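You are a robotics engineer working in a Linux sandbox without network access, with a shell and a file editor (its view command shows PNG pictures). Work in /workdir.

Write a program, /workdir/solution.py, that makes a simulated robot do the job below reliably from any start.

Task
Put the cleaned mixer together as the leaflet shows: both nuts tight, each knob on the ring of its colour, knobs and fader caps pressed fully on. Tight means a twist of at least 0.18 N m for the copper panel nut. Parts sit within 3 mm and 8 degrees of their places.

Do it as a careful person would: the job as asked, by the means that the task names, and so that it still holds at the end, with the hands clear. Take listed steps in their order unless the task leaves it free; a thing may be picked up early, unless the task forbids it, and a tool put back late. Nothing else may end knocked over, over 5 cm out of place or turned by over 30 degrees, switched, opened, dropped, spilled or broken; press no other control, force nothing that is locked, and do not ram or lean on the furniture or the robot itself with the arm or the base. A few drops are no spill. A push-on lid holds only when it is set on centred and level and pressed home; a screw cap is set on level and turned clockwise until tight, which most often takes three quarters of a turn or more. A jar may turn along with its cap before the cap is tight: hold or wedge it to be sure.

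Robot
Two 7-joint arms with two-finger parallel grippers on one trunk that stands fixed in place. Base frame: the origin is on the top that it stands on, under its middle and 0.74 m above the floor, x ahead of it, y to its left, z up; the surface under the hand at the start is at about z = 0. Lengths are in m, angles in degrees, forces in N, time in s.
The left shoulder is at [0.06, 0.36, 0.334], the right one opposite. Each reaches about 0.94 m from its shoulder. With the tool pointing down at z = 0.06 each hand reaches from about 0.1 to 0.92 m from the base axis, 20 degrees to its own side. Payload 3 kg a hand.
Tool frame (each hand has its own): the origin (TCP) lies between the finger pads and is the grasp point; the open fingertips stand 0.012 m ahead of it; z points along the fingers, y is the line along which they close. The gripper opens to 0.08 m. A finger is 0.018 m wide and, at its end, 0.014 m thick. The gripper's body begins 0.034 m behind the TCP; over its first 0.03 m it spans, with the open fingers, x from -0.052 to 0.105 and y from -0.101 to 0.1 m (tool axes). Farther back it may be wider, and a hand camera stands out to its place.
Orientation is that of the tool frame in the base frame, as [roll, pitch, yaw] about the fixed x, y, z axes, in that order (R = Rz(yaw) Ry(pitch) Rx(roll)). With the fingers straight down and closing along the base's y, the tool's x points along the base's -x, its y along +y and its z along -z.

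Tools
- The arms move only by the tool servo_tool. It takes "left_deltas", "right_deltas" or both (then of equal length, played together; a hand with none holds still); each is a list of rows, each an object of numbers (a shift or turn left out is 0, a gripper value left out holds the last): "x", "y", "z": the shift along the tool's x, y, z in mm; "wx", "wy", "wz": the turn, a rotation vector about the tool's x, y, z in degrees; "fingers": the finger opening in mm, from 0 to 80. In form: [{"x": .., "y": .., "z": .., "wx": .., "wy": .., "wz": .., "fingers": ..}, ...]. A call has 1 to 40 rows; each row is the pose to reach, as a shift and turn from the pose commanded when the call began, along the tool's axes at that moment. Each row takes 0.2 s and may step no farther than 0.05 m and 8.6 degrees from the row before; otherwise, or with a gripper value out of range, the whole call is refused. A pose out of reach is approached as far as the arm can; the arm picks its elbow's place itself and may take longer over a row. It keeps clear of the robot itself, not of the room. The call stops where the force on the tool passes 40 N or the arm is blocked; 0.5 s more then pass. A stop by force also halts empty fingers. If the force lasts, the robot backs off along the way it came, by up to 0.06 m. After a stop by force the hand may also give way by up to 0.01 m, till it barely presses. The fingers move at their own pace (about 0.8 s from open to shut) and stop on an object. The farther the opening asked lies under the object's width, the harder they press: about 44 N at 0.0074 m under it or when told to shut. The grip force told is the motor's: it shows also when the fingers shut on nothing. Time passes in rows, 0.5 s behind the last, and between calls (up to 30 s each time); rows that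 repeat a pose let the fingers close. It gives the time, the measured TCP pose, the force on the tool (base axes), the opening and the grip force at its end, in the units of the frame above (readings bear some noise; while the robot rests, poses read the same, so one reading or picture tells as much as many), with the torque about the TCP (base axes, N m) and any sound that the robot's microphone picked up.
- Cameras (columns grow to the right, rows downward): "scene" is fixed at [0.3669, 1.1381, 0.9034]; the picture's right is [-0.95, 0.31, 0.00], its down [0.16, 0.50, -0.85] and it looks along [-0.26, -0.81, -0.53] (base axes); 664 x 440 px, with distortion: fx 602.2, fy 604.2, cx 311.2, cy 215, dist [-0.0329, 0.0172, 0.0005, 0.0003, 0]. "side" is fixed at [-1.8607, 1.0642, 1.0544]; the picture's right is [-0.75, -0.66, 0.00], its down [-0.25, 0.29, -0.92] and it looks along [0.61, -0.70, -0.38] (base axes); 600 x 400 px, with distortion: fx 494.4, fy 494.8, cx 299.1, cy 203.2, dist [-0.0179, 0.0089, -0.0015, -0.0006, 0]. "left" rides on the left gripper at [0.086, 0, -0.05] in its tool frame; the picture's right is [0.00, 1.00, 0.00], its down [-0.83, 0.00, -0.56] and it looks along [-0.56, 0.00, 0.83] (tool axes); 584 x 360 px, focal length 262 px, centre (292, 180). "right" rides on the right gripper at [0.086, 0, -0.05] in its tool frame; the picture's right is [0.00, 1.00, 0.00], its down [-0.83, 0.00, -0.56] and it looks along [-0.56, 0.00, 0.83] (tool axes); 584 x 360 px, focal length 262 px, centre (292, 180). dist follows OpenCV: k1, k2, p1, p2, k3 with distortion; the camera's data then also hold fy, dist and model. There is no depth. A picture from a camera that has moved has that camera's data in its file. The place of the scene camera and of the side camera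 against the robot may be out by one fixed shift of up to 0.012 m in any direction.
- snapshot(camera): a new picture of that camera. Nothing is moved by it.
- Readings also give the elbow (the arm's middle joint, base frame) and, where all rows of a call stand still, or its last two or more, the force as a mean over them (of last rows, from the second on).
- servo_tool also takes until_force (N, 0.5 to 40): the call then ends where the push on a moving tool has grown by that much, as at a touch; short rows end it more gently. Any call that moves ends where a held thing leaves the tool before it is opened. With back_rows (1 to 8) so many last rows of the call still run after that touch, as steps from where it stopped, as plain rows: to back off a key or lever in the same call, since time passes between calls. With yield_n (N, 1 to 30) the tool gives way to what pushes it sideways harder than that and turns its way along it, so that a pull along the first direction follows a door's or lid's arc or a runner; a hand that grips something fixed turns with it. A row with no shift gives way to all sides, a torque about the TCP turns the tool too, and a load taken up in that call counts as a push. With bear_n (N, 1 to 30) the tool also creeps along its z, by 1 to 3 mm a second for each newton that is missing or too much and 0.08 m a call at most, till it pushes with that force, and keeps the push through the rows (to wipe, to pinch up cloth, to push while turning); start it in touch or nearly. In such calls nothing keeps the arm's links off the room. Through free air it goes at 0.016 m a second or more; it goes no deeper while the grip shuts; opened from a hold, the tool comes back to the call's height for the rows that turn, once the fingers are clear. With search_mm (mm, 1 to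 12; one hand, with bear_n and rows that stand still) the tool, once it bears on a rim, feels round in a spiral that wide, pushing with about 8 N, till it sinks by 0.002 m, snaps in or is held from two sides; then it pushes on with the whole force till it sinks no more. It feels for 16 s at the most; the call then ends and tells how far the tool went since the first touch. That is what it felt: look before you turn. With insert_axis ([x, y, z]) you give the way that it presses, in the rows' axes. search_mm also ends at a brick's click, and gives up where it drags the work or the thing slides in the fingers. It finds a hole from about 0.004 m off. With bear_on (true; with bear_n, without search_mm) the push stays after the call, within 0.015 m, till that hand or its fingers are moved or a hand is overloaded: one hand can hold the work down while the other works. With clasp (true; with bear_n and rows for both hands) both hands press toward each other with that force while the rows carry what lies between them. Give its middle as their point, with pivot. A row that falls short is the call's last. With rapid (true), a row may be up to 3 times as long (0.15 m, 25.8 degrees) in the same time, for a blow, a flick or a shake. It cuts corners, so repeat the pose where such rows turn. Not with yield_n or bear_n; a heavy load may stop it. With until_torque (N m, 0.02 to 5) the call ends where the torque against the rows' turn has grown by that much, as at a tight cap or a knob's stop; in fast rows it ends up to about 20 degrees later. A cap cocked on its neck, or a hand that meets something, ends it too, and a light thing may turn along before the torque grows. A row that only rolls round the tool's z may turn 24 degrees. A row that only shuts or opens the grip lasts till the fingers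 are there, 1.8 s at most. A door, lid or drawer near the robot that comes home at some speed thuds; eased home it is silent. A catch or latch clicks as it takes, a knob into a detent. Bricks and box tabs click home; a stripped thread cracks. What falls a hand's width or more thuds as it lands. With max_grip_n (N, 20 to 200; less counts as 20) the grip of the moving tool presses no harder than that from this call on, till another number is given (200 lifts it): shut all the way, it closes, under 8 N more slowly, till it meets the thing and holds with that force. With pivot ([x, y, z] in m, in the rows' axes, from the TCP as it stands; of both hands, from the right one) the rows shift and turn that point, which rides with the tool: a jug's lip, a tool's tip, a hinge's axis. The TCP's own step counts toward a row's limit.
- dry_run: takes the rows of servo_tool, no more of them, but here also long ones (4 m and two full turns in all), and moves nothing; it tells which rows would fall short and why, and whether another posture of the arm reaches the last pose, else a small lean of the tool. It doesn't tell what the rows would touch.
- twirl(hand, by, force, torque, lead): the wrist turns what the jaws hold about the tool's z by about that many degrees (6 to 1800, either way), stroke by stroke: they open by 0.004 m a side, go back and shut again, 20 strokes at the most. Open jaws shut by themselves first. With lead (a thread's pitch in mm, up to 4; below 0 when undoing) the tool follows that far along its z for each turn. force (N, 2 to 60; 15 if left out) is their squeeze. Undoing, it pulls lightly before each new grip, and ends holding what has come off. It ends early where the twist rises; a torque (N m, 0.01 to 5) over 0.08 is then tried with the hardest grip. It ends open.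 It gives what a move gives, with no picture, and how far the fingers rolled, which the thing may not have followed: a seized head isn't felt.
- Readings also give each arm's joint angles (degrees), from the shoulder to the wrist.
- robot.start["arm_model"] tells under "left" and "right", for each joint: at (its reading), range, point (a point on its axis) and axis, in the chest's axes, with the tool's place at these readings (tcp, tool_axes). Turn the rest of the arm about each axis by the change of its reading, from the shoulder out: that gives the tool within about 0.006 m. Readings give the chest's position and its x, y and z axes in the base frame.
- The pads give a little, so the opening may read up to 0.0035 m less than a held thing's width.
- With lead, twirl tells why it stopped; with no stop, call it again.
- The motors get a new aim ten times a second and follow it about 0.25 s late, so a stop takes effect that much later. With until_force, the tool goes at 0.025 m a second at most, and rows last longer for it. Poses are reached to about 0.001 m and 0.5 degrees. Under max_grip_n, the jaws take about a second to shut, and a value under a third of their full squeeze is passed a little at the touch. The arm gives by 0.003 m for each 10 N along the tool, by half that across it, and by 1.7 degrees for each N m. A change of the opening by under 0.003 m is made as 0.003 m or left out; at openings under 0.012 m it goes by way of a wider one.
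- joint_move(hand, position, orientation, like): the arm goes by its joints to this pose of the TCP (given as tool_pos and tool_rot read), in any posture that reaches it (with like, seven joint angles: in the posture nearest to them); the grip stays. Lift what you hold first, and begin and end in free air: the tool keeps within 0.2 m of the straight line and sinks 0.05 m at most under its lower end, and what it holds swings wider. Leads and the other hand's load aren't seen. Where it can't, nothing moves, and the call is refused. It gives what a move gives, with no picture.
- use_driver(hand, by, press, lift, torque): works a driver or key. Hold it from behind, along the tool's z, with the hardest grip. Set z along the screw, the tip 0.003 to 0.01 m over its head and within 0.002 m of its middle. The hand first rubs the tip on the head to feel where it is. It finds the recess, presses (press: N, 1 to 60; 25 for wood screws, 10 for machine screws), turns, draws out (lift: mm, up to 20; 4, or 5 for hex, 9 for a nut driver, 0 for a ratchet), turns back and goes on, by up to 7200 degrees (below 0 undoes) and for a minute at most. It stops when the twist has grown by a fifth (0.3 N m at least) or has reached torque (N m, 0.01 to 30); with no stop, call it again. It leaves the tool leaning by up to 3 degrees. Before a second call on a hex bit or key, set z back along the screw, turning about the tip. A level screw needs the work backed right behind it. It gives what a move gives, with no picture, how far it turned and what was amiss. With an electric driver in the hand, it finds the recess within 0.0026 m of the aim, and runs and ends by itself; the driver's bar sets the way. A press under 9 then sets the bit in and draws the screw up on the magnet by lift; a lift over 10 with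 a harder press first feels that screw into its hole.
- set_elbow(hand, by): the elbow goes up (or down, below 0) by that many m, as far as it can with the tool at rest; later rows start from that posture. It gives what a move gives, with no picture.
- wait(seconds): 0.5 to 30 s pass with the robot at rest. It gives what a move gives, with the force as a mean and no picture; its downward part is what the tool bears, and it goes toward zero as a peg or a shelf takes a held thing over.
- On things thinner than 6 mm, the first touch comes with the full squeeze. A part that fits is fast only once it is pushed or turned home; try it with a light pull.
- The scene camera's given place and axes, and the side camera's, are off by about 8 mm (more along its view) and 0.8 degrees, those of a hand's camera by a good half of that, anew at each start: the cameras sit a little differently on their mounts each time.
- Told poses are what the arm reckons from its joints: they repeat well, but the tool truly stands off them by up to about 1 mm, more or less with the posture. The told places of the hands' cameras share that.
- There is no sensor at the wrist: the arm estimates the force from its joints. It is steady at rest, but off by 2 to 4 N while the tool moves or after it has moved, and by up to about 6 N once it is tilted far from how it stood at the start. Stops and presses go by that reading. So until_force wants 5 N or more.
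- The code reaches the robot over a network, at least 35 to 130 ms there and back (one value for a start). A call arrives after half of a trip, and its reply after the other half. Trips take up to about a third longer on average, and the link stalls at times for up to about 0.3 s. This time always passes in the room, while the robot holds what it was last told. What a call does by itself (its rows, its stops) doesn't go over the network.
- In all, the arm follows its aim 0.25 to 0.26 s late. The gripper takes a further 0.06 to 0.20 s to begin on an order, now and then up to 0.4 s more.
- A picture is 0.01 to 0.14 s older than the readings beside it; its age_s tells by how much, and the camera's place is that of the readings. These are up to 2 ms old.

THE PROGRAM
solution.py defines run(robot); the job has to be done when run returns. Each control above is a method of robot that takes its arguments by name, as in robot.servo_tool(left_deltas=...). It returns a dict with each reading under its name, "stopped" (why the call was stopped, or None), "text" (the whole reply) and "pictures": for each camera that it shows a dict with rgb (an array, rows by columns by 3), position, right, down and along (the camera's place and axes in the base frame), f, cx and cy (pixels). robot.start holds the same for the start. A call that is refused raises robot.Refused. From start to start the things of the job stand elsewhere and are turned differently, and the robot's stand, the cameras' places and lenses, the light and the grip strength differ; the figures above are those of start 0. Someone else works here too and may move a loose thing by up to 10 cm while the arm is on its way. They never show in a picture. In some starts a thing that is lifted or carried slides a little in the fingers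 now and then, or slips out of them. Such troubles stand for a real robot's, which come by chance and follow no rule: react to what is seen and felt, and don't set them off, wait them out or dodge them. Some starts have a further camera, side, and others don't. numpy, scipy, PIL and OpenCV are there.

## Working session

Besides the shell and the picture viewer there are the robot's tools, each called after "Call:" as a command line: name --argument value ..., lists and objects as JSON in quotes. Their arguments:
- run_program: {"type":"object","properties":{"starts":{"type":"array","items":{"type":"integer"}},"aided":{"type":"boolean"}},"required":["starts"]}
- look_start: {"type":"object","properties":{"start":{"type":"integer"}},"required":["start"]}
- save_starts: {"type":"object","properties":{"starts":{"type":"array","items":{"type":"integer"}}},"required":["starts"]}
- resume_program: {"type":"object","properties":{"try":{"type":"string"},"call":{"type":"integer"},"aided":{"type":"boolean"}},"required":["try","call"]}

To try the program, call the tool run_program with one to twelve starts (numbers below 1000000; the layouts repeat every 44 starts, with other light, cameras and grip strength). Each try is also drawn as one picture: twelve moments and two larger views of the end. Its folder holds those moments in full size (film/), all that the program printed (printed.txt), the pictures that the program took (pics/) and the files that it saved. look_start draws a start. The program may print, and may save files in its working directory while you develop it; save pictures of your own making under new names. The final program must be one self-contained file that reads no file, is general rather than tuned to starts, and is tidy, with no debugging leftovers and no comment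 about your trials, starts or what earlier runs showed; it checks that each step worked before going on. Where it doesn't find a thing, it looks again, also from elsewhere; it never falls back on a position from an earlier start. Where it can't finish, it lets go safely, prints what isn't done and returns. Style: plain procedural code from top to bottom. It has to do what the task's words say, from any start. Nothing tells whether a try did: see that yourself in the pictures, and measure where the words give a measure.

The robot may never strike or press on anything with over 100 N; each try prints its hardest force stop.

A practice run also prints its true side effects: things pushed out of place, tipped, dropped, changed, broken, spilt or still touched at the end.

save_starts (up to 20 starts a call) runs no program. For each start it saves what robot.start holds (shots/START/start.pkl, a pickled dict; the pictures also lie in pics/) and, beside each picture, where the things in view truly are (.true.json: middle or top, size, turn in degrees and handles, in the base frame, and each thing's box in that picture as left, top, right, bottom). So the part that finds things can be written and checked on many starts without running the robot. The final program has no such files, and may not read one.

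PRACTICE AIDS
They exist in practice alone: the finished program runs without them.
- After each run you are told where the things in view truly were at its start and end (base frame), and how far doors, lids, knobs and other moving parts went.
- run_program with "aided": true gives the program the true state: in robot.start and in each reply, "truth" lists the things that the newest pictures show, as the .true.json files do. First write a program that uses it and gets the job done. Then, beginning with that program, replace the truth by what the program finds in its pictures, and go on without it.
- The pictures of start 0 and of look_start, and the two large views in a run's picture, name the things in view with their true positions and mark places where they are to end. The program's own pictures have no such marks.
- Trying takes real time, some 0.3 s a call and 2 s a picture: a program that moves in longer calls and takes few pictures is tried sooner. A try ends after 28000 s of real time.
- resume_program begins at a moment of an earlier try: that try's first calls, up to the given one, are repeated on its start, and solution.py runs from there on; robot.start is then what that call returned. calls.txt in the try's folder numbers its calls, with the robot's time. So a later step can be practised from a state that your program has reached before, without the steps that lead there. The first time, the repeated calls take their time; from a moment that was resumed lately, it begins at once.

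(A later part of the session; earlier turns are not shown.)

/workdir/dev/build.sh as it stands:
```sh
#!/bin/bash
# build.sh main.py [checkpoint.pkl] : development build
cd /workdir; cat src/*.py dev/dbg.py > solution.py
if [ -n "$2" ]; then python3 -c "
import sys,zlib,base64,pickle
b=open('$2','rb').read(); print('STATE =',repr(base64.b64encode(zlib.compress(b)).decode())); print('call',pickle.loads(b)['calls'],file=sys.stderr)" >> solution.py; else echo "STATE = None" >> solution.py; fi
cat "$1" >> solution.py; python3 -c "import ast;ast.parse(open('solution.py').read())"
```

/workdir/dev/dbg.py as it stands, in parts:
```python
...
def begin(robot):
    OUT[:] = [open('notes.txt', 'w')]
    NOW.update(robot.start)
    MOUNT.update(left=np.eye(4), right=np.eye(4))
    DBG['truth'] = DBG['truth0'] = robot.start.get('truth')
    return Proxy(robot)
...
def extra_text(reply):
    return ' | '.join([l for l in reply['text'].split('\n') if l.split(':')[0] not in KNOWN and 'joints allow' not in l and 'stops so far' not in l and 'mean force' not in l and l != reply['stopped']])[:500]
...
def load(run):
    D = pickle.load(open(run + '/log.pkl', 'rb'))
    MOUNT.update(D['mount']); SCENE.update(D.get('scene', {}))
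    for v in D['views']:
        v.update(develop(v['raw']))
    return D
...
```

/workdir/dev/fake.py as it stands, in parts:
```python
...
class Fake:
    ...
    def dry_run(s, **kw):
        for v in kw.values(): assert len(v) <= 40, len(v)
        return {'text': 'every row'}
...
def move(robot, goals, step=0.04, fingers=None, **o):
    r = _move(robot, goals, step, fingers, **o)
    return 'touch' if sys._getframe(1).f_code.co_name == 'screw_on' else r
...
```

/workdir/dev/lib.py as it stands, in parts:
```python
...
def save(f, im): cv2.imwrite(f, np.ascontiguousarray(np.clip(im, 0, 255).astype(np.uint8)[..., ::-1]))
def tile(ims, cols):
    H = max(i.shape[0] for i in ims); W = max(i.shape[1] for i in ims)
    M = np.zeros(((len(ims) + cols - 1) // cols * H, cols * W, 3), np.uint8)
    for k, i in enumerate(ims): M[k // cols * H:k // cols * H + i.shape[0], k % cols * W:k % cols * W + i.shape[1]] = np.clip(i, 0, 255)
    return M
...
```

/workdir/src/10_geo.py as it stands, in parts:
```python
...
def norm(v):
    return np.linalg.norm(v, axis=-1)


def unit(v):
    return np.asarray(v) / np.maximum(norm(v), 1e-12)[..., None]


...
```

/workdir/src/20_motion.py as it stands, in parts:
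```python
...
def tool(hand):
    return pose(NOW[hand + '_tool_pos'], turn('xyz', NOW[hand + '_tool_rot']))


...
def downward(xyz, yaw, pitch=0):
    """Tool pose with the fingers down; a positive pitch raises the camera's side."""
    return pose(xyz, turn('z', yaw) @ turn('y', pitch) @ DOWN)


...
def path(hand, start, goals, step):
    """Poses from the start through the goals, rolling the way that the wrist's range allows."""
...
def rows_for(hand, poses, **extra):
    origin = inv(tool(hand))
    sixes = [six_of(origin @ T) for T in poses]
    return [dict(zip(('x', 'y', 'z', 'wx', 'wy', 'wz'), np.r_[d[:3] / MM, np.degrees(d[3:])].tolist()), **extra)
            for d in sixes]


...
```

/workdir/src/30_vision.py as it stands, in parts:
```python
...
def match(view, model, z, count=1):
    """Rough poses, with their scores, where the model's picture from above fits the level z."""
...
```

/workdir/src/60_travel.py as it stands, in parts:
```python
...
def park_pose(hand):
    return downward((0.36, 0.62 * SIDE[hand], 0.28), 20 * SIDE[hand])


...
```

```bash
cd /workdir && cut -c1-220 runs/013_start19/notes.txt; echo; cut -c1-220 runs/013_start9/notes.txt | tail -40
```

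```text
[   3.5 #4] layout (414.6 3.2 30.0 | yaw -180.0 tilt 0.0) 0.765555202960968 (409.3 257.6 9.1 | yaw 0.5 tilt 0.1)
[   3.5 #4] case (416.6 6.7 28.1 | yaw 0.6 tilt 0.0) leaflet (544.5 16.1 0.0 | yaw -1.4 tilt 0.0)
[  24.9 #15] calibration left [  2.18   3.86 -16.31] [-0.05  0.15  0.19] [np.float64(0.12), np.float64(0.16), np.float64(0.12), np.float64(0.1)]
[  31.6 #19] measured case left (415.1 0.9 29.9 | yaw 0.4 tilt 0.1) 1.0
[  56.5 #31] calibration right [ 3.24 -0.12 -4.2 ] [0.52 0.06 0.3 ] [np.float64(0.14), np.float64(0.14), np.float64(0.11), np.float64(0.16)]
[  63.2 #35] measured case right (414.6 -0.2 29.5 | yaw 0.0 tilt 0.1) 1.0
[  63.2 #35] cards []
[  63.2 #35] cards ['(419.9 -169.7 14.1 | yaw 0.0 tilt 0.3)', '(493.6 -337.6 15.8 | yaw 173.6 tilt 0.6)', '(413.0 -257.9 14.9 | yaw -169.8 tilt 0.6)']
[  63.2 #35] CHECKPOINT cards
[  63.2 #36] grasp card right (423 -170 29.1 yaw 0 pitch 0) straight cost 0 open 30
[  68.6 #38] inspect card (419.7 -170.1 14.2 | yaw 0.1 tilt 0.2) 0 TRUE-est [ 0.2  0.1 -0.7] tilt 0/0 dyaw -0
[  68.6 #39] grasp card right (423 -170 29.2 yaw 0 pitch 0) straight cost 0 open 30
[  74.4 #42] gripped 14.1 for 14.0 35.2 off [-0.35 -0.69  0.26]
[  76.1 #44] in hand [ 0.26  0.01 -0.07  0.65 -0.27 -0.08] 0.95 TRUE-est [ 0.1  0.2 -0.8] tilt 0/0 dyaw 0
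[  79.8 #47] in hand [ 0.11 -0.15  0.33 -0.35  0.1  -0.04] 0.98 TRUE-est [-0.3 -0.2 -0.6] tilt 0/0 dyaw -0
[  88.5 #51]   servo ['right'] 21 {'until_force': 7} stopped: row 19 (right hand): touch pos [416.7  55.4  47.4] F [0.1, -1.0, 3.1] M [0.11, -0.07, 0.15] w 0.0141 35.0
[  88.5 #51] down to 1.3
[  92.4 #55] seated? card (414.0 55.4 32.2 | yaw 0.1 tilt 0.2) seat (414.6 54.8 31.1 | yaw 0.0 tilt 0.1) 0.92 worst 1.7 TRUE-est [-0.  -0.4 -0.7] tilt 0/0 dyaw -0
[  92.4 #56]   dry run fails right ['(410.2 -258.5 29.9 | yaw -169.8 tilt 179.4)', '(417.6 -0.2 46.1 | yaw 0.0 tilt 179.9)'] right hand would fall short: row 26, 27 (row 26: the arm would meet the robot's body; short by 
[  98.6 #59]   dry run fails left ['(410.2 -258.5 29.9 | yaw 10.2 tilt 179.4)', '(417.6 -0.2 46.1 | yaw -180.0 tilt 179.9)'] left hand would fall short: row 14, 15, 16, 17, 18 (row 14: the arm would meet the robot's body
[  98.6 #60]   dry run fails left ['(410.2 -258.5 29.9 | yaw -169.8 tilt 179.4)', '(417.6 -0.2 46.1 | yaw 0.0 tilt 179.9)'] left hand would fall short: row 29, 30, 31, 32 (row 29: the arm would meet the robot's body; sho
[  98.6 #61]   dry run fails right ['(410.2 -258.5 29.9 | yaw 10.2 tilt 179.4)', '(417.6 -0.2 46.1 | yaw -180.0 tilt 179.9)'] right hand would fall short: row 13, 14, 15, 16, 17, 18, 19, 20, 21 (row 13: joint 7 at its en
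[  98.6 #62]   dry run fails right ['(410.2 -258.5 31.6 | yaw -169.7 tilt 165.6)', '(417.6 -0.2 47.9 | yaw 0.0 tilt 165.9)'] right hand would fall short: row 28, 29, 30 (row 28: joint 7 at its end (1 is at the shoulder);
[  98.6 #63]   dry run fails left ['(410.2 -258.5 31.6 | yaw 10.3 tilt 165.6)', '(417.6 -0.2 47.9 | yaw -180.0 tilt 165.9)'] left hand would fall short: row 14, 15, 16, 17, 18, 19, 20, 21, 22, 23, 24, 25, 26, 27, 28, 29,
[  98.6 #64]   dry run fails left ['(410.2 -258.5 31.6 | yaw 10.1 tilt 166.4)', '(417.6 -0.2 47.9 | yaw -180.0 tilt 166.1)'] left hand would fall short: row 14, 15, 16, 17, 18 (row 14: the arm would meet the robot's body
[  98.6 #65]   dry run fails right ['(410.2 -258.5 31.6 | yaw -169.9 tilt 166.4)', '(417.6 -0.2 47.9 | yaw 0.0 tilt 166.1)'] right hand would fall short: row 28, 29, 30 (row 28: the arm would meet the robot's body; short
[  98.6 #66]   dry run fails left ['(410.2 -258.5 31.6 | yaw -169.9 tilt 166.4)', '(417.6 -0.2 47.9 | yaw 0.0 tilt 166.1)'] left hand would fall short: row 29, 30, 31, 32 (row 29: the arm would meet the robot's body; sho
[  98.6 #67]   dry run fails left ['(410.2 -258.5 31.6 | yaw -169.7 tilt 165.6)', '(417.6 -0.2 47.9 | yaw 0.0 tilt 165.9)'] left hand would fall short: row 29, 30, 31, 32 (row 29: joint 7 at its end (1 is at the shoulder
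[  98.6 #68]   dry run fails right ['(410.2 -258.5 31.6 | yaw 10.1 tilt 166.4)', '(417.6 -0.2 47.9 | yaw -180.0 tilt 166.1)'] right hand would fall short: row 21, 22, 23, 24, 25, 26, 27, 28, 29, 30, 31, 32, 33 (row 21: j
[  98.6 #69]   dry run fails right ['(410.2 -258.5 31.6 | yaw 10.3 tilt 165.6)', '(417.6 -0.2 47.9 | yaw -180.0 tilt 165.9)'] right hand would fall short: row 14, 15, 16, 17, 18, 19, 20, 21 (row 14: the arm would meet th
[  98.6 #69] no grasp for card (413.0 -257.9 14.9 | yaw -169.8 tilt 0.6)
[  98.6 #70]   dry run fails right ['(490.7 -337.2 30.8 | yaw 173.6 tilt 179.4)', '(417.6 -0.2 46.1 | yaw 0.0 tilt 179.9)'] right hand would fall short: row 28, 29, 30 (row 28: the arm would meet the robot's body; short 
[  98.6 #71]   dry run fails right ['(490.7 -337.2 30.8 | yaw -6.4 tilt 179.4)', '(417.6 -0.2 46.1 | yaw -180.0 tilt 179.9)'] right hand would fall short: row 14, 15, 16, 17, 18 (row 14: joint 7 at its end (1 is at the s
[  98.6 #72]   dry run fails right ['(490.8 -337.2 32.6 | yaw 173.7 tilt 166.5)', '(417.6 -0.2 47.9 | yaw 0.0 tilt 166.1)'] right hand would fall short: row 28, 29, 30, 31 (row 28: the arm would meet the robot's body; sh
[  98.6 #73]   dry run fails right ['(490.8 -337.2 32.6 | yaw 173.5 tilt 165.5)', '(417.6 -0.2 47.9 | yaw 0.0 tilt 165.9)'] right hand would fall short: row 28, 29, 30, 31 (row 28: joint 7 at its end (1 is at the shoulde
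[  98.6 #74]   dry run fails right ['(490.8 -337.2 32.6 | yaw -6.5 tilt 165.5)', '(417.6 -0.2 47.9 | yaw -180.0 tilt 165.9)'] right hand would fall short: row 14, 15, 16, 17, 18 (row 14: joint 2, 7 at its end (1 is at th
[  98.6 #75]   dry run fails right ['(490.8 -337.2 32.6 | yaw -6.3 tilt 166.5)', '(417.6 -0.2 47.9 | yaw -180.0 tilt 166.1)'] right hand would fall short: row 14, 15, 17, 18 (row 14: joint 7 at its end (1 is at the shoul
[  98.6 #75] no grasp for card (493.6 -337.6 15.8 | yaw 173.6 tilt 0.6)
[  98.6 #76]   dry run fails left ['(410.2 -258.5 29.9 | yaw 10.2 tilt 179.4)', '(417.6 -0.2 46.1 | yaw -180.0 tilt 179.9)'] left hand would fall short: row 14, 15, 16, 17, 18 (row 14: the arm would meet the robot's body
[  98.6 #77]   dry run fails right ['(410.2 -258.5 29.9 | yaw -169.8 tilt 179.4)', '(417.6 -0.2 46.1 | yaw 0.0 tilt 179.9)'] right hand would fall short: row 28, 29, 30 (row 28: the arm would meet the robot's body; short
[  98.6 #78]   dry run fails left ['(410.2 -258.5 29.9 | yaw -169.8 tilt 179.4)', '(417.6 -0.2 46.1 | yaw 0.0 tilt 179.9)'] left hand would fall short: row 29, 30, 31, 32 (row 29: the arm would meet the robot's body; sho
[  98.6 #79]   dry run fails right ['(410.2 -258.5 29.9 | yaw 10.2 tilt 179.4)', '(417.6 -0.2 46.1 | yaw -180.0 tilt 179.9)'] right hand would fall short: row 13, 14, 15, 16, 17, 18, 19, 20, 21 (row 13: joint 7 at its en
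[  98.6 #80]   dry run fails left ['(410.2 -258.5 31.6 | yaw 10.3 tilt 165.6)', '(417.6 -0.2 47.9 | yaw -180.0 tilt 165.9)'] left hand would fall short: row 14, 15, 16, 17, 18, 19, 20, 21, 22, 23, 24, 25, 26, 27, 28, 29,
[  98.6 #81]   dry run fails left ['(410.2 -258.5 31.6 | yaw 10.1 tilt 166.4)', '(417.6 -0.2 47.9 | yaw -180.0 tilt 166.1)'] left hand would fall short: row 14, 15, 16, 17, 18 (row 14: the arm would meet the robot's body
[  98.6 #82]   dry run fails right ['(410.2 -258.5 31.6 | yaw -169.7 tilt 165.6)', '(417.6 -0.2 47.9 | yaw 0.0 tilt 165.9)'] right hand would fall short: row 28, 29, 30 (row 28: joint 7 at its end (1 is at the shoulder);
[  98.6 #83]   dry run fails left ['(410.2 -258.5 31.6 | yaw -169.9 tilt 166.4)', '(417.6 -0.2 47.9 | yaw 0.0 tilt 166.1)'] left hand would fall short: row 29, 30, 31, 32 (row 29: the arm would meet the robot's body; sho
[  98.6 #84]   dry run fails left ['(410.2 -258.5 31.6 | yaw -169.7 tilt 165.6)', '(417.6 -0.2 47.9 | yaw 0.0 tilt 165.9)'] left hand would fall short: row 29, 30, 31, 32 (row 29: joint 7 at its end (1 is at the shoulder
[  98.6 #85]   dry run fails right ['(410.2 -258.5 31.6 | yaw -169.9 tilt 166.4)', '(417.6 -0.2 47.9 | yaw 0.0 tilt 166.1)'] right hand would fall short: row 28, 29, 30 (row 28: the arm would meet the robot's body; short
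[  98.6 #86]   dry run fails right ['(410.2 -258.5 31.6 | yaw 10.1 tilt 166.4)', '(417.6 -0.2 47.9 | yaw -180.0 tilt 166.1)'] right hand would fall short: row 21, 22, 23, 24, 25, 26, 27, 28, 29, 30, 31, 32, 33 (row 21: j
[  98.6 #87]   dry run fails right ['(410.2 -258.5 31.6 | yaw 10.3 tilt 165.6)', '(417.6 -0.2 47.9 | yaw -180.0 tilt 165.9)'] right hand would fall short: row 14, 15, 16, 17, 18, 19, 20, 21 (row 14: the arm would meet th
[  98.6 #87] no grasp for card (413.0 -257.9 14.9 | yaw -169.8 tilt 0.6)
[  98.6 #88]   dry run fails right ['(490.7 -337.2 30.8 | yaw 173.6 tilt 179.4)', '(417.6 -0.2 46.1 | yaw 0.0 tilt 179.9)'] right hand would fall short: row 28, 29, 30 (row 28: the arm would meet the robot's body; short 
[  98.6 #89]   dry run fails right ['(490.7 -337.2 30.8 | yaw -6.4 tilt 179.4)', '(417.6 -0.2 46.1 | yaw -180.0 tilt 179.9)'] right hand would fall short: row 14, 15, 16, 17, 18 (row 14: joint 7 at its end (1 is at the s
[  98.6 #90]   dry run fails right ['(490.8 -337.2 32.6 | yaw 173.7 tilt 166.5)', '(417.6 -0.2 47.9 | yaw 0.0 tilt 166.1)'] right hand would fall short: row 28, 29, 30, 31 (row 28: the arm would meet the robot's body; sh
[  98.6 #91]   dry run fails right ['(490.8 -337.2 32.6 | yaw 173.5 tilt 165.5)', '(417.6 -0.2 47.9 | yaw 0.0 tilt 165.9)'] right hand would fall short: row 28, 29, 30, 31 (row 28: joint 7 at its end (1 is at the shoulde
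[  98.6 #92]   dry run fails right ['(490.8 -337.2 32.6 | yaw -6.5 tilt 165.5)', '(417.6 -0.2 47.9 | yaw -180.0 tilt 165.9)'] right hand would fall short: row 14, 15, 16, 17, 18 (row 14: joint 2, 7 at its end (1 is at th
[  98.6 #93]   dry run fails right ['(490.8 -337.2 32.6 | yaw -6.3 tilt 166.5)', '(417.6 -0.2 47.9 | yaw -180.0 tilt 166.1)'] right hand would fall short: row 14, 15, 17, 18 (row 14: joint 7 at its end (1 is at the shoul
[  98.6 #93] no grasp for card (493.6 -337.6 15.8 | yaw 173.6 tilt 0.6)
[  98.6 #94]   dry run fails left ['(410.2 -258.5 29.9 | yaw 10.2 tilt 179.4)', '(417.6 -0.2 46.1 | yaw -180.0 tilt 179.9)'] left hand would fall short: row 14, 15, 16, 17, 18 (row 14: the arm would meet the robot's body
[  98.6 #95]   dry run fails right ['(410.2 -258.5 29.9 | yaw -169.8 tilt 179.4)', '(417.6 -0.2 46.1 | yaw 0.0 tilt 179.9)'] right hand would fall short: row 28, 29, 30 (row 28: the arm would meet the robot's body; short
[  98.6 #96]   dry run fails left ['(410.2 -258.5 29.9 | yaw -169.8 tilt 179.4)', '(417.6 -0.2 46.1 | yaw 0.0 tilt 179.9)'] left hand would fall short: row 29, 30, 31, 32 (row 29: the arm would meet the robot's body; sho
[  98.6 #97]   dry run fails right ['(410.2 -258.5 29.9 | yaw 10.2 tilt 179.4)', '(417.6 -0.2 46.1 | yaw -180.0 tilt 179.9)'] right hand would fall short: row 13, 14, 15, 16, 17, 18, 19, 20, 21 (row 13: joint 7 at its en
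[  98.6 #98]   dry run fails left ['(410.2 -258.5 31.6 | yaw 10.3 tilt 165.6)', '(417.6 -0.2 47.9 | yaw -180.0 tilt 165.9)'] left hand would fall short: row 14, 15, 16, 17, 18, 19, 20, 21, 22, 23, 24, 25, 26, 27, 28, 29,
[  98.6 #99]   dry run fails left ['(410.2 -258.5 31.6 | yaw 10.1 tilt 166.4)', '(417.6 -0.2 47.9 | yaw -180.0 tilt 166.1)'] left hand would fall short: row 14, 15, 16, 17, 18 (row 14: the arm would meet the robot's body
[  98.6 #100]   dry run fails right ['(410.2 -258.5 31.6 | yaw -169.7 tilt 165.6)', '(417.6 -0.2 47.9 | yaw 0.0 tilt 165.9)'] right hand would fall short: row 28, 29, 30 (row 28: joint 7 at its end (1 is at the shoulder)
[  98.6 #101]   dry run fails left ['(410.2 -258.5 31.6 | yaw -169.9 tilt 166.4)', '(417.6 -0.2 47.9 | yaw 0.0 tilt 166.1)'] left hand would fall short: row 29, 30, 31, 32 (row 29: the arm would meet the robot's body; sh
[  98.6 #102]   dry run fails left ['(410.2 -258.5 31.6 | yaw -169.7 tilt 165.6)', '(417.6 -0.2 47.9 | yaw 0.0 tilt 165.9)'] left hand would fall short: row 29, 30, 31, 32 (row 29: joint 7 at its end (1 is at the shoulde
[  98.6 #103]   dry run fails right ['(410.2 -258.5 31.6 | yaw -169.9 tilt 166.4)', '(417.6 -0.2 47.9 | yaw 0.0 tilt 166.1)'] right hand would fall short: row 28, 29, 30 (row 28: the arm would meet the robot's body; shor
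[  98.6 #104]   dry run fails right ['(410.2 -258.5 31.6 | yaw 10.1 tilt 166.4)', '(417.6 -0.2 47.9 | yaw -180.0 tilt 166.1)'] right hand would fall short: row 21, 22, 23, 24, 25, 26, 27, 28, 29, 30, 31, 32, 33 (row 21: 
[  98.6 #105]   dry run fails right ['(410.2 -258.5 31.6 | yaw 10.3 tilt 165.6)', '(417.6 -0.2 47.9 | yaw -180.0 tilt 165.9)'] right hand would fall short: row 14, 15, 16, 17, 18, 19, 20, 21 (row 14: the arm would meet t
[  98.6 #105] no grasp for card (413.0 -257.9 14.9 | yaw -169.8 tilt 0.6)
[  98.6 #106]   dry run fails right ['(490.7 -337.2 30.8 | yaw 173.6 tilt 179.4)', '(417.6 -0.2 46.1 | yaw 0.0 tilt 179.9)'] right hand would fall short: row 28, 29, 30 (row 28: the arm would meet the robot's body; short
[  98.6 #107]   dry run fails right ['(490.7 -337.2 30.8 | yaw -6.4 tilt 179.4)', '(417.6 -0.2 46.1 | yaw -180.0 tilt 179.9)'] right hand would fall short: row 14, 15, 16, 17, 18 (row 14: joint 7 at its end (1 is at the 
[  98.6 #108]   dry run fails right ['(490.8 -337.2 32.6 | yaw 173.7 tilt 166.5)', '(417.6 -0.2 47.9 | yaw 0.0 tilt 166.1)'] right hand would fall short: row 28, 29, 30, 31 (row 28: the arm would meet the robot's body; s
[  98.6 #109]   dry run fails right ['(490.8 -337.2 32.6 | yaw 173.5 tilt 165.5)', '(417.6 -0.2 47.9 | yaw 0.0 tilt 165.9)'] right hand would fall short: row 28, 29, 30, 31 (row 28: joint 7 at its end (1 is at the should
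[  98.6 #110]   dry run fails right ['(490.8 -337.2 32.6 | yaw -6.5 tilt 165.5)', '(417.6 -0.2 47.9 | yaw -180.0 tilt 165.9)'] right hand would fall short: row 14, 15, 16, 17, 18 (row 14: joint 2, 7 at its end (1 is at t
[  98.6 #111]   dry run fails right ['(490.8 -337.2 32.6 | yaw -6.3 tilt 166.5)', '(417.6 -0.2 47.9 | yaw -180.0 tilt 166.1)'] right hand would fall short: row 14, 15, 17, 18 (row 14: joint 7 at its end (1 is at the shou
[  98.6 #111] no grasp for card (493.6 -337.6 15.8 | yaw 173.6 tilt 0.6)
[  98.6 #112]   dry run fails left ['(410.2 -258.5 29.9 | yaw 10.2 tilt 179.4)', '(417.6 -0.2 46.1 | yaw -180.0 tilt 179.9)'] left hand would fall short: row 14, 15, 16, 17, 18 (row 14: the arm would meet the robot's bod
[  98.6 #113]   dry run fails right ['(410.2 -258.5 29.9 | yaw -169.8 tilt 179.4)', '(417.6 -0.2 46.1 | yaw 0.0 tilt 179.9)'] right hand would fall short: row 28, 29, 30 (row 28: the arm would meet the robot's body; shor
[  98.6 #114]   dry run fails left ['(410.2 -258.5 29.9 | yaw -169.8 tilt 179.4)', '(417.6 -0.2 46.1 | yaw 0.0 tilt 179.9)'] left hand would fall short: row 29, 30, 31, 32 (row 29: the arm would meet the robot's body; sh
[  98.6 #115]   dry run fails right ['(410.2 -258.5 29.9 | yaw 10.2 tilt 179.4)', '(417.6 -0.2 46.1 | yaw -180.0 tilt 179.9)'] right hand would fall short: row 13, 14, 15, 16, 17, 18, 19, 20, 21 (row 13: joint 7 at its e
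[  98.6 #116]   dry run fails left ['(410.2 -258.5 31.6 | yaw 10.3 tilt 165.6)', '(417.6 -0.2 47.9 | yaw -180.0 tilt 165.9)'] left hand would fall short: row 14, 15, 16, 17, 18, 19, 20, 21, 22, 23, 24, 25, 26, 27, 28, 29
[  98.6 #117]   dry run fails left ['(410.2 -258.5 31.6 | yaw 10.1 tilt 166.4)', '(417.6 -0.2 47.9 | yaw -180.0 tilt 166.1)'] left hand would fall short: row 14, 15, 16, 17, 18 (row 14: the arm would meet the robot's bod
[  98.6 #118]   dry run fails right ['(410.2 -258.5 31.6 | yaw -169.7 tilt 165.6)', '(417.6 -0.2 47.9 | yaw 0.0 tilt 165.9)'] right hand would fall short: row 28, 29, 30 (row 28: joint 7 at its end (1 is at the shoulder)
[  98.6 #119]   dry run fails left ['(410.2 -258.5 31.6 | yaw -169.9 tilt 166.4)', '(417.6 -0.2 47.9 | yaw 0.0 tilt 166.1)'] left hand would fall short: row 29, 30, 31, 32 (row 29: the arm would meet the robot's body; sh
[  98.6 #120]   dry run fails left ['(410.2 -258.5 31.6 | yaw -169.7 tilt 165.6)', '(417.6 -0.2 47.9 | yaw 0.0 tilt 165.9)'] left hand would fall short: row 29, 30, 31, 32 (row 29: joint 7 at its end (1 is at the shoulde
[  98.6 #121]   dry run fails right ['(410.2 -258.5 31.6 | yaw -169.9 tilt 166.4)', '(417.6 -0.2 47.9 | yaw 0.0 tilt 166.1)'] right hand would fall short: row 28, 29, 30 (row 28: the arm would meet the robot's body; shor
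[  98.6 #122]   dry run fails right ['(410.2 -258.5 31.6 | yaw 10.1 tilt 166.4)', '(417.6 -0.2 47.9 | yaw -180.0 tilt 166.1)'] right hand would fall short: row 21, 22, 23, 24, 25, 26, 27, 28, 29, 30, 31, 32, 33 (row 21: 
[  98.6 #123]   dry run fails right ['(410.2 -258.5 31.6 | yaw 10.3 tilt 165.6)', '(417.6 -0.2 47.9 | yaw -180.0 tilt 165.9)'] right hand would fall short: row 14, 15, 16, 17, 18, 19, 20, 21 (row 14: the arm would meet t
[  98.6 #123] no grasp for card (413.0 -257.9 14.9 | yaw -169.8 tilt 0.6)
[  98.6 #124]   dry run fails right ['(490.7 -337.2 30.8 | yaw 173.6 tilt 179.4)', '(417.6 -0.2 46.1 | yaw 0.0 tilt 179.9)'] right hand would fall short: row 28, 29, 30 (row 28: the arm would meet the robot's body; short
[  98.6 #125]   dry run fails right ['(490.7 -337.2 30.8 | yaw -6.4 tilt 179.4)', '(417.6 -0.2 46.1 | yaw -180.0 tilt 179.9)'] right hand would fall short: row 14, 15, 16, 17, 18 (row 14: joint 7 at its end (1 is at the 
[  98.6 #126]   dry run fails right ['(490.8 -337.2 32.6 | yaw 173.7 tilt 166.5)', '(417.6 -0.2 47.9 | yaw 0.0 tilt 166.1)'] right hand would fall short: row 28, 29, 30, 31 (row 28: the arm would meet the robot's body; s
[  98.6 #127]   dry run fails right ['(490.8 -337.2 32.6 | yaw 173.5 tilt 165.5)', '(417.6 -0.2 47.9 | yaw 0.0 tilt 165.9)'] right hand would fall short: row 28, 29, 30, 31 (row 28: joint 7 at its end (1 is at the should
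[  98.6 #128]   dry run fails right ['(490.8 -337.2 32.6 | yaw -6.5 tilt 165.5)', '(417.6 -0.2 47.9 | yaw -180.0 tilt 165.9)'] right hand would fall short: row 14, 15, 16, 17, 18 (row 14: joint 2, 7 at its end (1 is at t
[  98.6 #129]   dry run fails right ['(490.8 -337.2 32.6 | yaw -6.3 tilt 166.5)', '(417.6 -0.2 47.9 | yaw -180.0 tilt 166.1)'] right hand would fall short: row 14, 15, 17, 18 (row 14: joint 7 at its end (1 is at the shou
[  98.6 #129] no grasp for card (493.6 -337.6 15.8 | yaw 173.6 tilt 0.6)
[  98.6 #129] END the card of the channel at 0 mm is not in its place

[ 142.8 #158]   dry run fails left ['(417.5 -245.1 28.9 | yaw 0.1 tilt 179.9)', '(417.8 -54.9 46.2 | yaw -180.0 tilt 179.9)'] left hand would fall short: row 14, 15, 16, 17, 18, 19 (row 14: the arm would meet the robot's
[ 142.8 #159]   dry run fails right ['(417.5 -245.1 28.9 | yaw 0.1 tilt 179.9)', '(417.8 -54.9 46.2 | yaw -180.0 tilt 179.9)'] right hand would fall short: row 14, 15, 16, 17, 18, 19 (row 14: joint 7 at its end (1 is at 
[ 142.8 #160]   dry run fails right ['(417.5 -245.1 28.9 | yaw -179.9 tilt 179.9)', '(417.8 -54.9 46.2 | yaw 0.0 tilt 179.9)'] right hand would fall short: row 29, 30, 31, 32 (row 29: the arm would meet the robot's body;
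[ 142.8 #161]   dry run fails left ['(417.5 -245.1 28.9 | yaw -179.9 tilt 179.9)', '(417.8 -54.9 46.2 | yaw 0.0 tilt 179.9)'] left hand would fall short: row 29, 30, 31, 32 (row 29: the arm would meet the robot's body; s
[ 142.8 #162]   dry run fails left ['(417.5 -245.1 30.7 | yaw 0.1 tilt 166.1)', '(417.8 -54.9 48.0 | yaw -180.0 tilt 166.1)'] left hand would fall short: row 14, 15, 16, 17, 18, 19 (row 14: the arm would meet the robot's
[ 142.8 #163]   dry run fails left ['(417.5 -245.1 30.7 | yaw 0.1 tilt 165.9)', '(417.8 -54.9 48.0 | yaw -179.9 tilt 165.9)'] left hand would fall short: row 14, 15, 16, 17, 18, 19 (row 14: the arm would meet the robot's
[ 142.8 #164]   dry run fails right ['(417.5 -245.1 30.7 | yaw 0.1 tilt 165.9)', '(417.8 -54.9 48.0 | yaw -179.9 tilt 165.9)'] right hand would fall short: row 14, 15, 16, 17, 18, 19 (row 14: the arm would meet the robot
[ 142.8 #165]   dry run fails right ['(417.5 -245.1 30.7 | yaw 0.1 tilt 166.1)', '(417.8 -54.9 48.0 | yaw -180.0 tilt 166.1)'] right hand would fall short: row 19, 20, 21, 22, 24, 25, 26, 27, 28, 29, 30, 31 (row 19: join
[ 142.8 #166]   dry run fails right ['(417.5 -245.1 30.7 | yaw -179.9 tilt 166.1)', '(417.8 -54.9 48.0 | yaw 0.0 tilt 166.1)'] right hand would fall short: row 29, 30, 31 (row 29: the arm would meet the robot's body; sho
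[ 142.8 #167]   dry run fails right ['(417.5 -245.1 30.7 | yaw -179.9 tilt 165.9)', '(417.8 -54.9 48.0 | yaw 0.1 tilt 165.9)'] right hand would fall short: row 29, 30, 31 (row 29: joint 7 at its end (1 is at the shoulder
[ 142.8 #168]   dry run fails left ['(417.5 -245.1 30.7 | yaw -179.9 tilt 165.9)', '(417.8 -54.9 48.0 | yaw 0.1 tilt 165.9)'] left hand would fall short: row 30, 31, 32 (row 30: the arm would meet the robot's body; short
[ 142.8 #169]   dry run fails left ['(417.5 -245.1 30.7 | yaw -179.9 tilt 166.1)', '(417.8 -54.9 48.0 | yaw 0.0 tilt 166.1)'] left hand would fall short: row 30, 31, 32 (row 30: the arm would meet the robot's body; short
[ 142.8 #169] no grasp for card (420.4 -245.1 13.9 | yaw -179.9 tilt 0.1)
[ 142.8 #170]   dry run fails left ['(417.5 -245.1 28.9 | yaw 0.1 tilt 179.9)', '(417.8 -54.9 46.2 | yaw -180.0 tilt 179.9)'] left hand would fall short: row 14, 15, 16, 17, 18, 19 (row 14: the arm would meet the robot's
[ 142.8 #171]   dry run fails right ['(417.5 -245.1 28.9 | yaw 0.1 tilt 179.9)', '(417.8 -54.9 46.2 | yaw -180.0 tilt 179.9)'] right hand would fall short: row 14, 15, 16, 17, 18, 19 (row 14: joint 7 at its end (1 is at 
[ 142.8 #172]   dry run fails right ['(417.5 -245.1 28.9 | yaw -179.9 tilt 179.9)', '(417.8 -54.9 46.2 | yaw 0.0 tilt 179.9)'] right hand would fall short: row 29, 30, 31, 32 (row 29: the arm would meet the robot's body;
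[ 142.8 #173]   dry run fails left ['(417.5 -245.1 28.9 | yaw -179.9 tilt 179.9)', '(417.8 -54.9 46.2 | yaw 0.0 tilt 179.9)'] left hand would fall short: row 29, 30, 31, 32 (row 29: the arm would meet the robot's body; s
[ 142.8 #174]   dry run fails left ['(417.5 -245.1 30.7 | yaw 0.1 tilt 166.1)', '(417.8 -54.9 48.0 | yaw -180.0 tilt 166.1)'] left hand would fall short: row 14, 15, 16, 17, 18, 19 (row 14: the arm would meet the robot's
[ 142.8 #175]   dry run fails left ['(417.5 -245.1 30.7 | yaw 0.1 tilt 165.9)', '(417.8 -54.9 48.0 | yaw -179.9 tilt 165.9)'] left hand would fall short: row 14, 15, 16, 17, 18, 19 (row 14: the arm would meet the robot's
[ 142.8 #176]   dry run fails right ['(417.5 -245.1 30.7 | yaw 0.1 tilt 165.9)', '(417.8 -54.9 48.0 | yaw -179.9 tilt 165.9)'] right hand would fall short: row 14, 15, 16, 17, 18, 19 (row 14: the arm would meet the robot
[ 142.8 #177]   dry run fails right ['(417.5 -245.1 30.7 | yaw 0.1 tilt 166.1)', '(417.8 -54.9 48.0 | yaw -180.0 tilt 166.1)'] right hand would fall short: row 19, 20, 21, 22, 24, 25, 26, 27, 28, 29, 30, 31 (row 19: join
[ 142.8 #178]   dry run fails right ['(417.5 -245.1 30.7 | yaw -179.9 tilt 166.1)', '(417.8 -54.9 48.0 | yaw 0.0 tilt 166.1)'] right hand would fall short: row 29, 30, 31 (row 29: the arm would meet the robot's body; sho
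[ 142.8 #179]   dry run fails right ['(417.5 -245.1 30.7 | yaw -179.9 tilt 165.9)', '(417.8 -54.9 48.0 | yaw 0.1 tilt 165.9)'] right hand would fall short: row 29, 30, 31 (row 29: joint 7 at its end (1 is at the shoulder
[ 142.8 #180]   dry run fails left ['(417.5 -245.1 30.7 | yaw -179.9 tilt 165.9)', '(417.8 -54.9 48.0 | yaw 0.1 tilt 165.9)'] left hand would fall short: row 30, 31, 32 (row 30: the arm would meet the robot's body; short
[ 142.8 #181]   dry run fails left ['(417.5 -245.1 30.7 | yaw -179.9 tilt 166.1)', '(417.8 -54.9 48.0 | yaw 0.0 tilt 166.1)'] left hand would fall short: row 30, 31, 32 (row 30: the arm would meet the robot's body; short
[ 142.8 #181] no grasp for card (420.4 -245.1 13.9 | yaw -179.9 tilt 0.1)
[ 142.8 #182]   dry run fails left ['(417.5 -245.1 28.9 | yaw 0.1 tilt 179.9)', '(417.8 -54.9 46.2 | yaw -180.0 tilt 179.9)'] left hand would fall short: row 14, 15, 16, 17, 18, 19 (row 14: the arm would meet the robot's
[ 142.8 #183]   dry run fails right ['(417.5 -245.1 28.9 | yaw 0.1 tilt 179.9)', '(417.8 -54.9 46.2 | yaw -180.0 tilt 179.9)'] right hand would fall short: row 14, 15, 16, 17, 18, 19 (row 14: joint 7 at its end (1 is at 
[ 142.8 #184]   dry run fails right ['(417.5 -245.1 28.9 | yaw -179.9 tilt 179.9)', '(417.8 -54.9 46.2 | yaw 0.0 tilt 179.9)'] right hand would fall short: row 29, 30, 31, 32 (row 29: the arm would meet the robot's body;
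[ 142.8 #185]   dry run fails left ['(417.5 -245.1 28.9 | yaw -179.9 tilt 179.9)', '(417.8 -54.9 46.2 | yaw 0.0 tilt 179.9)'] left hand would fall short: row 29, 30, 31, 32 (row 29: the arm would meet the robot's body; s
[ 142.8 #186]   dry run fails left ['(417.5 -245.1 30.7 | yaw 0.1 tilt 166.1)', '(417.8 -54.9 48.0 | yaw -180.0 tilt 166.1)'] left hand would fall short: row 14, 15, 16, 17, 18, 19 (row 14: the arm would meet the robot's
[ 142.8 #187]   dry run fails left ['(417.5 -245.1 30.7 | yaw 0.1 tilt 165.9)', '(417.8 -54.9 48.0 | yaw -179.9 tilt 165.9)'] left hand would fall short: row 14, 15, 16, 17, 18, 19 (row 14: the arm would meet the robot's
[ 142.8 #188]   dry run fails right ['(417.5 -245.1 30.7 | yaw 0.1 tilt 165.9)', '(417.8 -54.9 48.0 | yaw -179.9 tilt 165.9)'] right hand would fall short: row 14, 15, 16, 17, 18, 19 (row 14: the arm would meet the robot
[ 142.8 #189]   dry run fails right ['(417.5 -245.1 30.7 | yaw 0.1 tilt 166.1)', '(417.8 -54.9 48.0 | yaw -180.0 tilt 166.1)'] right hand would fall short: row 19, 20, 21, 22, 24, 25, 26, 27, 28, 29, 30, 31 (row 19: join
[ 142.8 #190]   dry run fails right ['(417.5 -245.1 30.7 | yaw -179.9 tilt 166.1)', '(417.8 -54.9 48.0 | yaw 0.0 tilt 166.1)'] right hand would fall short: row 29, 30, 31 (row 29: the arm would meet the robot's body; sho
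[ 142.8 #191]   dry run fails right ['(417.5 -245.1 30.7 | yaw -179.9 tilt 165.9)', '(417.8 -54.9 48.0 | yaw 0.1 tilt 165.9)'] right hand would fall short: row 29, 30, 31 (row 29: joint 7 at its end (1 is at the shoulder
[ 142.8 #192]   dry run fails left ['(417.5 -245.1 30.7 | yaw -179.9 tilt 165.9)', '(417.8 -54.9 48.0 | yaw 0.1 tilt 165.9)'] left hand would fall short: row 30, 31, 32 (row 30: the arm would meet the robot's body; short
[ 142.8 #193]   dry run fails left ['(417.5 -245.1 30.7 | yaw -179.9 tilt 166.1)', '(417.8 -54.9 48.0 | yaw 0.0 tilt 166.1)'] left hand would fall short: row 30, 31, 32 (row 30: the arm would meet the robot's body; short
[ 142.8 #193] no grasp for card (420.4 -245.1 13.9 | yaw -179.9 tilt 0.1)
[ 142.8 #193] END the card of the channel at -55 mm is not in its place
```

```bash
cd /workdir && cat > dev/notes.sh <<'EOF'
#!/bin/bash
# notes.sh run [from-call] [to-call] [width]: condensed notes
python3 - "$@" <<'PY'
import sys,re
a=sys.argv; lo=int(a[2]) if len(a)>2 else 0; hi=int(a[3]) if len(a)>3 else 10**9; W=int(a[4]) if len(a)>4 else 170
n=0; c=0; last=None
for l in open('/workdir/runs/'+a[1]+'/notes.txt'):
    m=re.match(r'\[ *([\d.]+) #(\d+)\]',l)
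    if m: c=int(m[2])
    if not lo<=c<=hi: continue
    if 'dry run fails' in l: n+=1; continue
    if n: print('   (%d dry runs failed)'%n); n=0
    l=re.sub(r"np.float64|servo |stopped: |\(\w+ hand\)|, 'insert_axis': \[.*?\]|'","",l.rstrip())
    l=re.sub(r' +',' ',l)
    body=l.split(']',1)[-1]
    if body!=last: print(l[:W])
    last=body
PY
EOF
chmod +x dev/notes.sh
cat > dev/t1.py <<'EOF'
def run(robot):
    robot = begin(robot)
    hand='right'
    move(robot, {'left': park_pose('left')})
    move(robot, {hand: downward((0.42,-0.2,0.15),0,20)})
    for goal_yaw in (150, 175, 180, -175, -150):
        poses = path(hand, tool(hand), [downward((0.42,-0.25,0.1),10), downward((0.417,0,0.1),goal_yaw)], 0.035)
        poses = poses[::2] + poses[-1:]
        rows = rows_for(hand, poses)
        r = robot.dry_run(right_deltas=rows)
        print(goal_yaw, len(rows), [round(x['wz']) for x in rows[-4:]], extra_text(r)[:140])
        prev = np.zeros(3)
        for x in rows:
            v = np.array([x['wx'],x['wy'],x['wz']])
            w = v - 360*unit(v)
            if norm(w-prev) < norm(v-prev): v = w
            x.update(wx=float(v[0]),wy=float(v[1]),wz=float(v[2])); prev = v
        r = robot.dry_run(right_deltas=rows)
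        print('   unwrapped', [round(x['wz']) for x in rows[-4:]], extra_text(r)[:140])
EOF
dev/build.sh dev/t1.py
python3 - <<'EOF'
exec(open('/workdir/dev/lib.py').read())
D=load('/workdir/runs/013_start4')
for v in D['views']: print(v['id'],v['call'],v['hand'][0],end='; ')
ims=[v['raw'] for v in D['views'] if v['call'] in (86,120,128,184)]
save('/workdir/pics/a.png',tile(ims,2))
EOF
```

```text
0 3 l; 1 4 r; 2 8 l; 3 10 l; 4 12 l; 5 15 l; 6 17 l; 7 19 l; 8 24 r; 9 26 r; 10 28 r; 11 31 r; 12 33 r; 13 35 r; 14 38 r; 15 44 r; 16 47 r; 17 55 r; 18 58 r; 19 64 r; 20 66 r; 21 74 r; 22 77 r; 23 83 r; 24 86 r; 25 87 r; 26 89 r; 27 90 r; 28 92 r; 29 93 r; 30 95 r; 31 96 r; 32 98 r; 33 99 r; 34 101 r; 35 108 r; 36 111 r; 37 117 r; 38 120 r; 39 128 r; 40 133 l; 41 139 l; 42 142 l; 43 150 l; 44 154 r; 45 156 r; 46 160 l; 47 162 l; 48 164 l; 49 166 l; 50 172 r; 51 174 r; 52 177 r; 53 184 r; 54 193 r; 
```

Call:
run_program --starts '[19]' --aided true

```text
start 19: the program ran to its end; ended at 6 s after 12 calls; force stops 0; side effects: none; picture: runs/014_start19/film.png
truly, at the start (base frame, m): channel card middle [0.42, -0.17, 0.031], turned -90.0 degrees; channel card middle [0.413, -0.258, 0.031], turned 100.0 degrees; channel card middle [0.494, -0.338, 0.031], turned 84.0 degrees; mixer panel middle [0.41, 0.26, 0.04], turned -90.0 degrees; copper panel nut middle [0.185, 0.075, 0.007], turned 3.0 degrees; copper panel nut middle [0.213, 0.299, 0.019], turned 30.0 degrees; blue knob middle [0.184, 0.224, 0.009], turned -84.0 degrees; white knob middle [0.211, -0.094, 0.021], turned -59.0 degrees; fader cap middle [0.221, -0.138, 0.02], turned -101.0 degrees; blue knob middle [0.247, 0.133, 0.021], turned -142.0 degrees; white knob middle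 [0.301, 0.143, 0.021], turned -134.0 degrees; fader cap middle [0.187, -0.295, 0.011], turned 97.0 degrees; blue knob middle [0.255, -0.184, 0.021], turned -165.0 degrees; white knob middle [0.185, 0.132, 0.008], turned 88.0 degrees; fader cap middle [0.232, 0.032, 0.02], turned -11.0 degrees; mixer leaflet middle [0.642, 0.017, 0.133], turned -92.0 degrees
truly, at the end (base frame, m): channel card middle [0.42, -0.17, 0.031], turned -90.0 degrees; channel card middle [0.413, -0.258, 0.031], turned 100.0 degrees; channel card middle [0.494, -0.338, 0.031], turned 84.0 degrees; mixer panel middle [0.41, 0.26, 0.04], turned -90.0 degrees; copper panel nut middle [0.185, 0.075, 0.007], turned 3.0 degrees; copper panel nut middle [0.213, 0.299, 0.019], turned 30.0 degrees; blue knob middle [0.184, 0.224, 0.009], turned -84.0 degrees; white knob middle [0.211, -0.094, 0.021], turned -59.0 degrees; fader cap middle [0.221, -0.138, 0.02], turned -101.0 degrees; blue knob middle [0.247, 0.133, 0.021], turned -142.0 degrees; white knob middle [0.301, 0.143, 0.021], turned -134.0 degrees; fader cap middle [0.187, -0.295, 0.011], turned 97.0 degrees; blue knob middle [0.255, -0.184, 0.021], turned -165.0 degrees; white knob middle [0.185, 0.132, 0.008], turned 88.0 degrees; fader cap middle [0.232, 0.032, 0.02], turned -11.0 degrees; mixer case middle [0.415, 0.0, 0.037], turned -90.0 degrees
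150 12 [-112, -126, -141, -148] every row is in reach
   unwrapped [-112, -126, -141, -148] every row is in reach
175 14 [-143, -158, -172, -172] every row is in reach
   unwrapped [-143, -158, -172, -172] every row is in reach
180 14 [-141, -156, -170, -177] every row is in reach
   unwrapped [-141, -156, -170, -177] every row is in reach
-175 15 [-154, -168, 173, 173] right hand would fall short: row 14, 15 (row 14: the arm would meet the robot's body; short by 0.003 m and 50.0 degrees; another posture of 
   unwrapped [-154, -168, -182, -182] every row is in reach
-150 16 [-170, 170, 155, 148] right hand would fall short: row 14, 15, 16 (row 14: joint 7 at its end (1 is at the shoulder); short by 0.002 m and 45.0 degrees; another p
   unwrapped [-170, -185, -199, -206] every row is in reach
```

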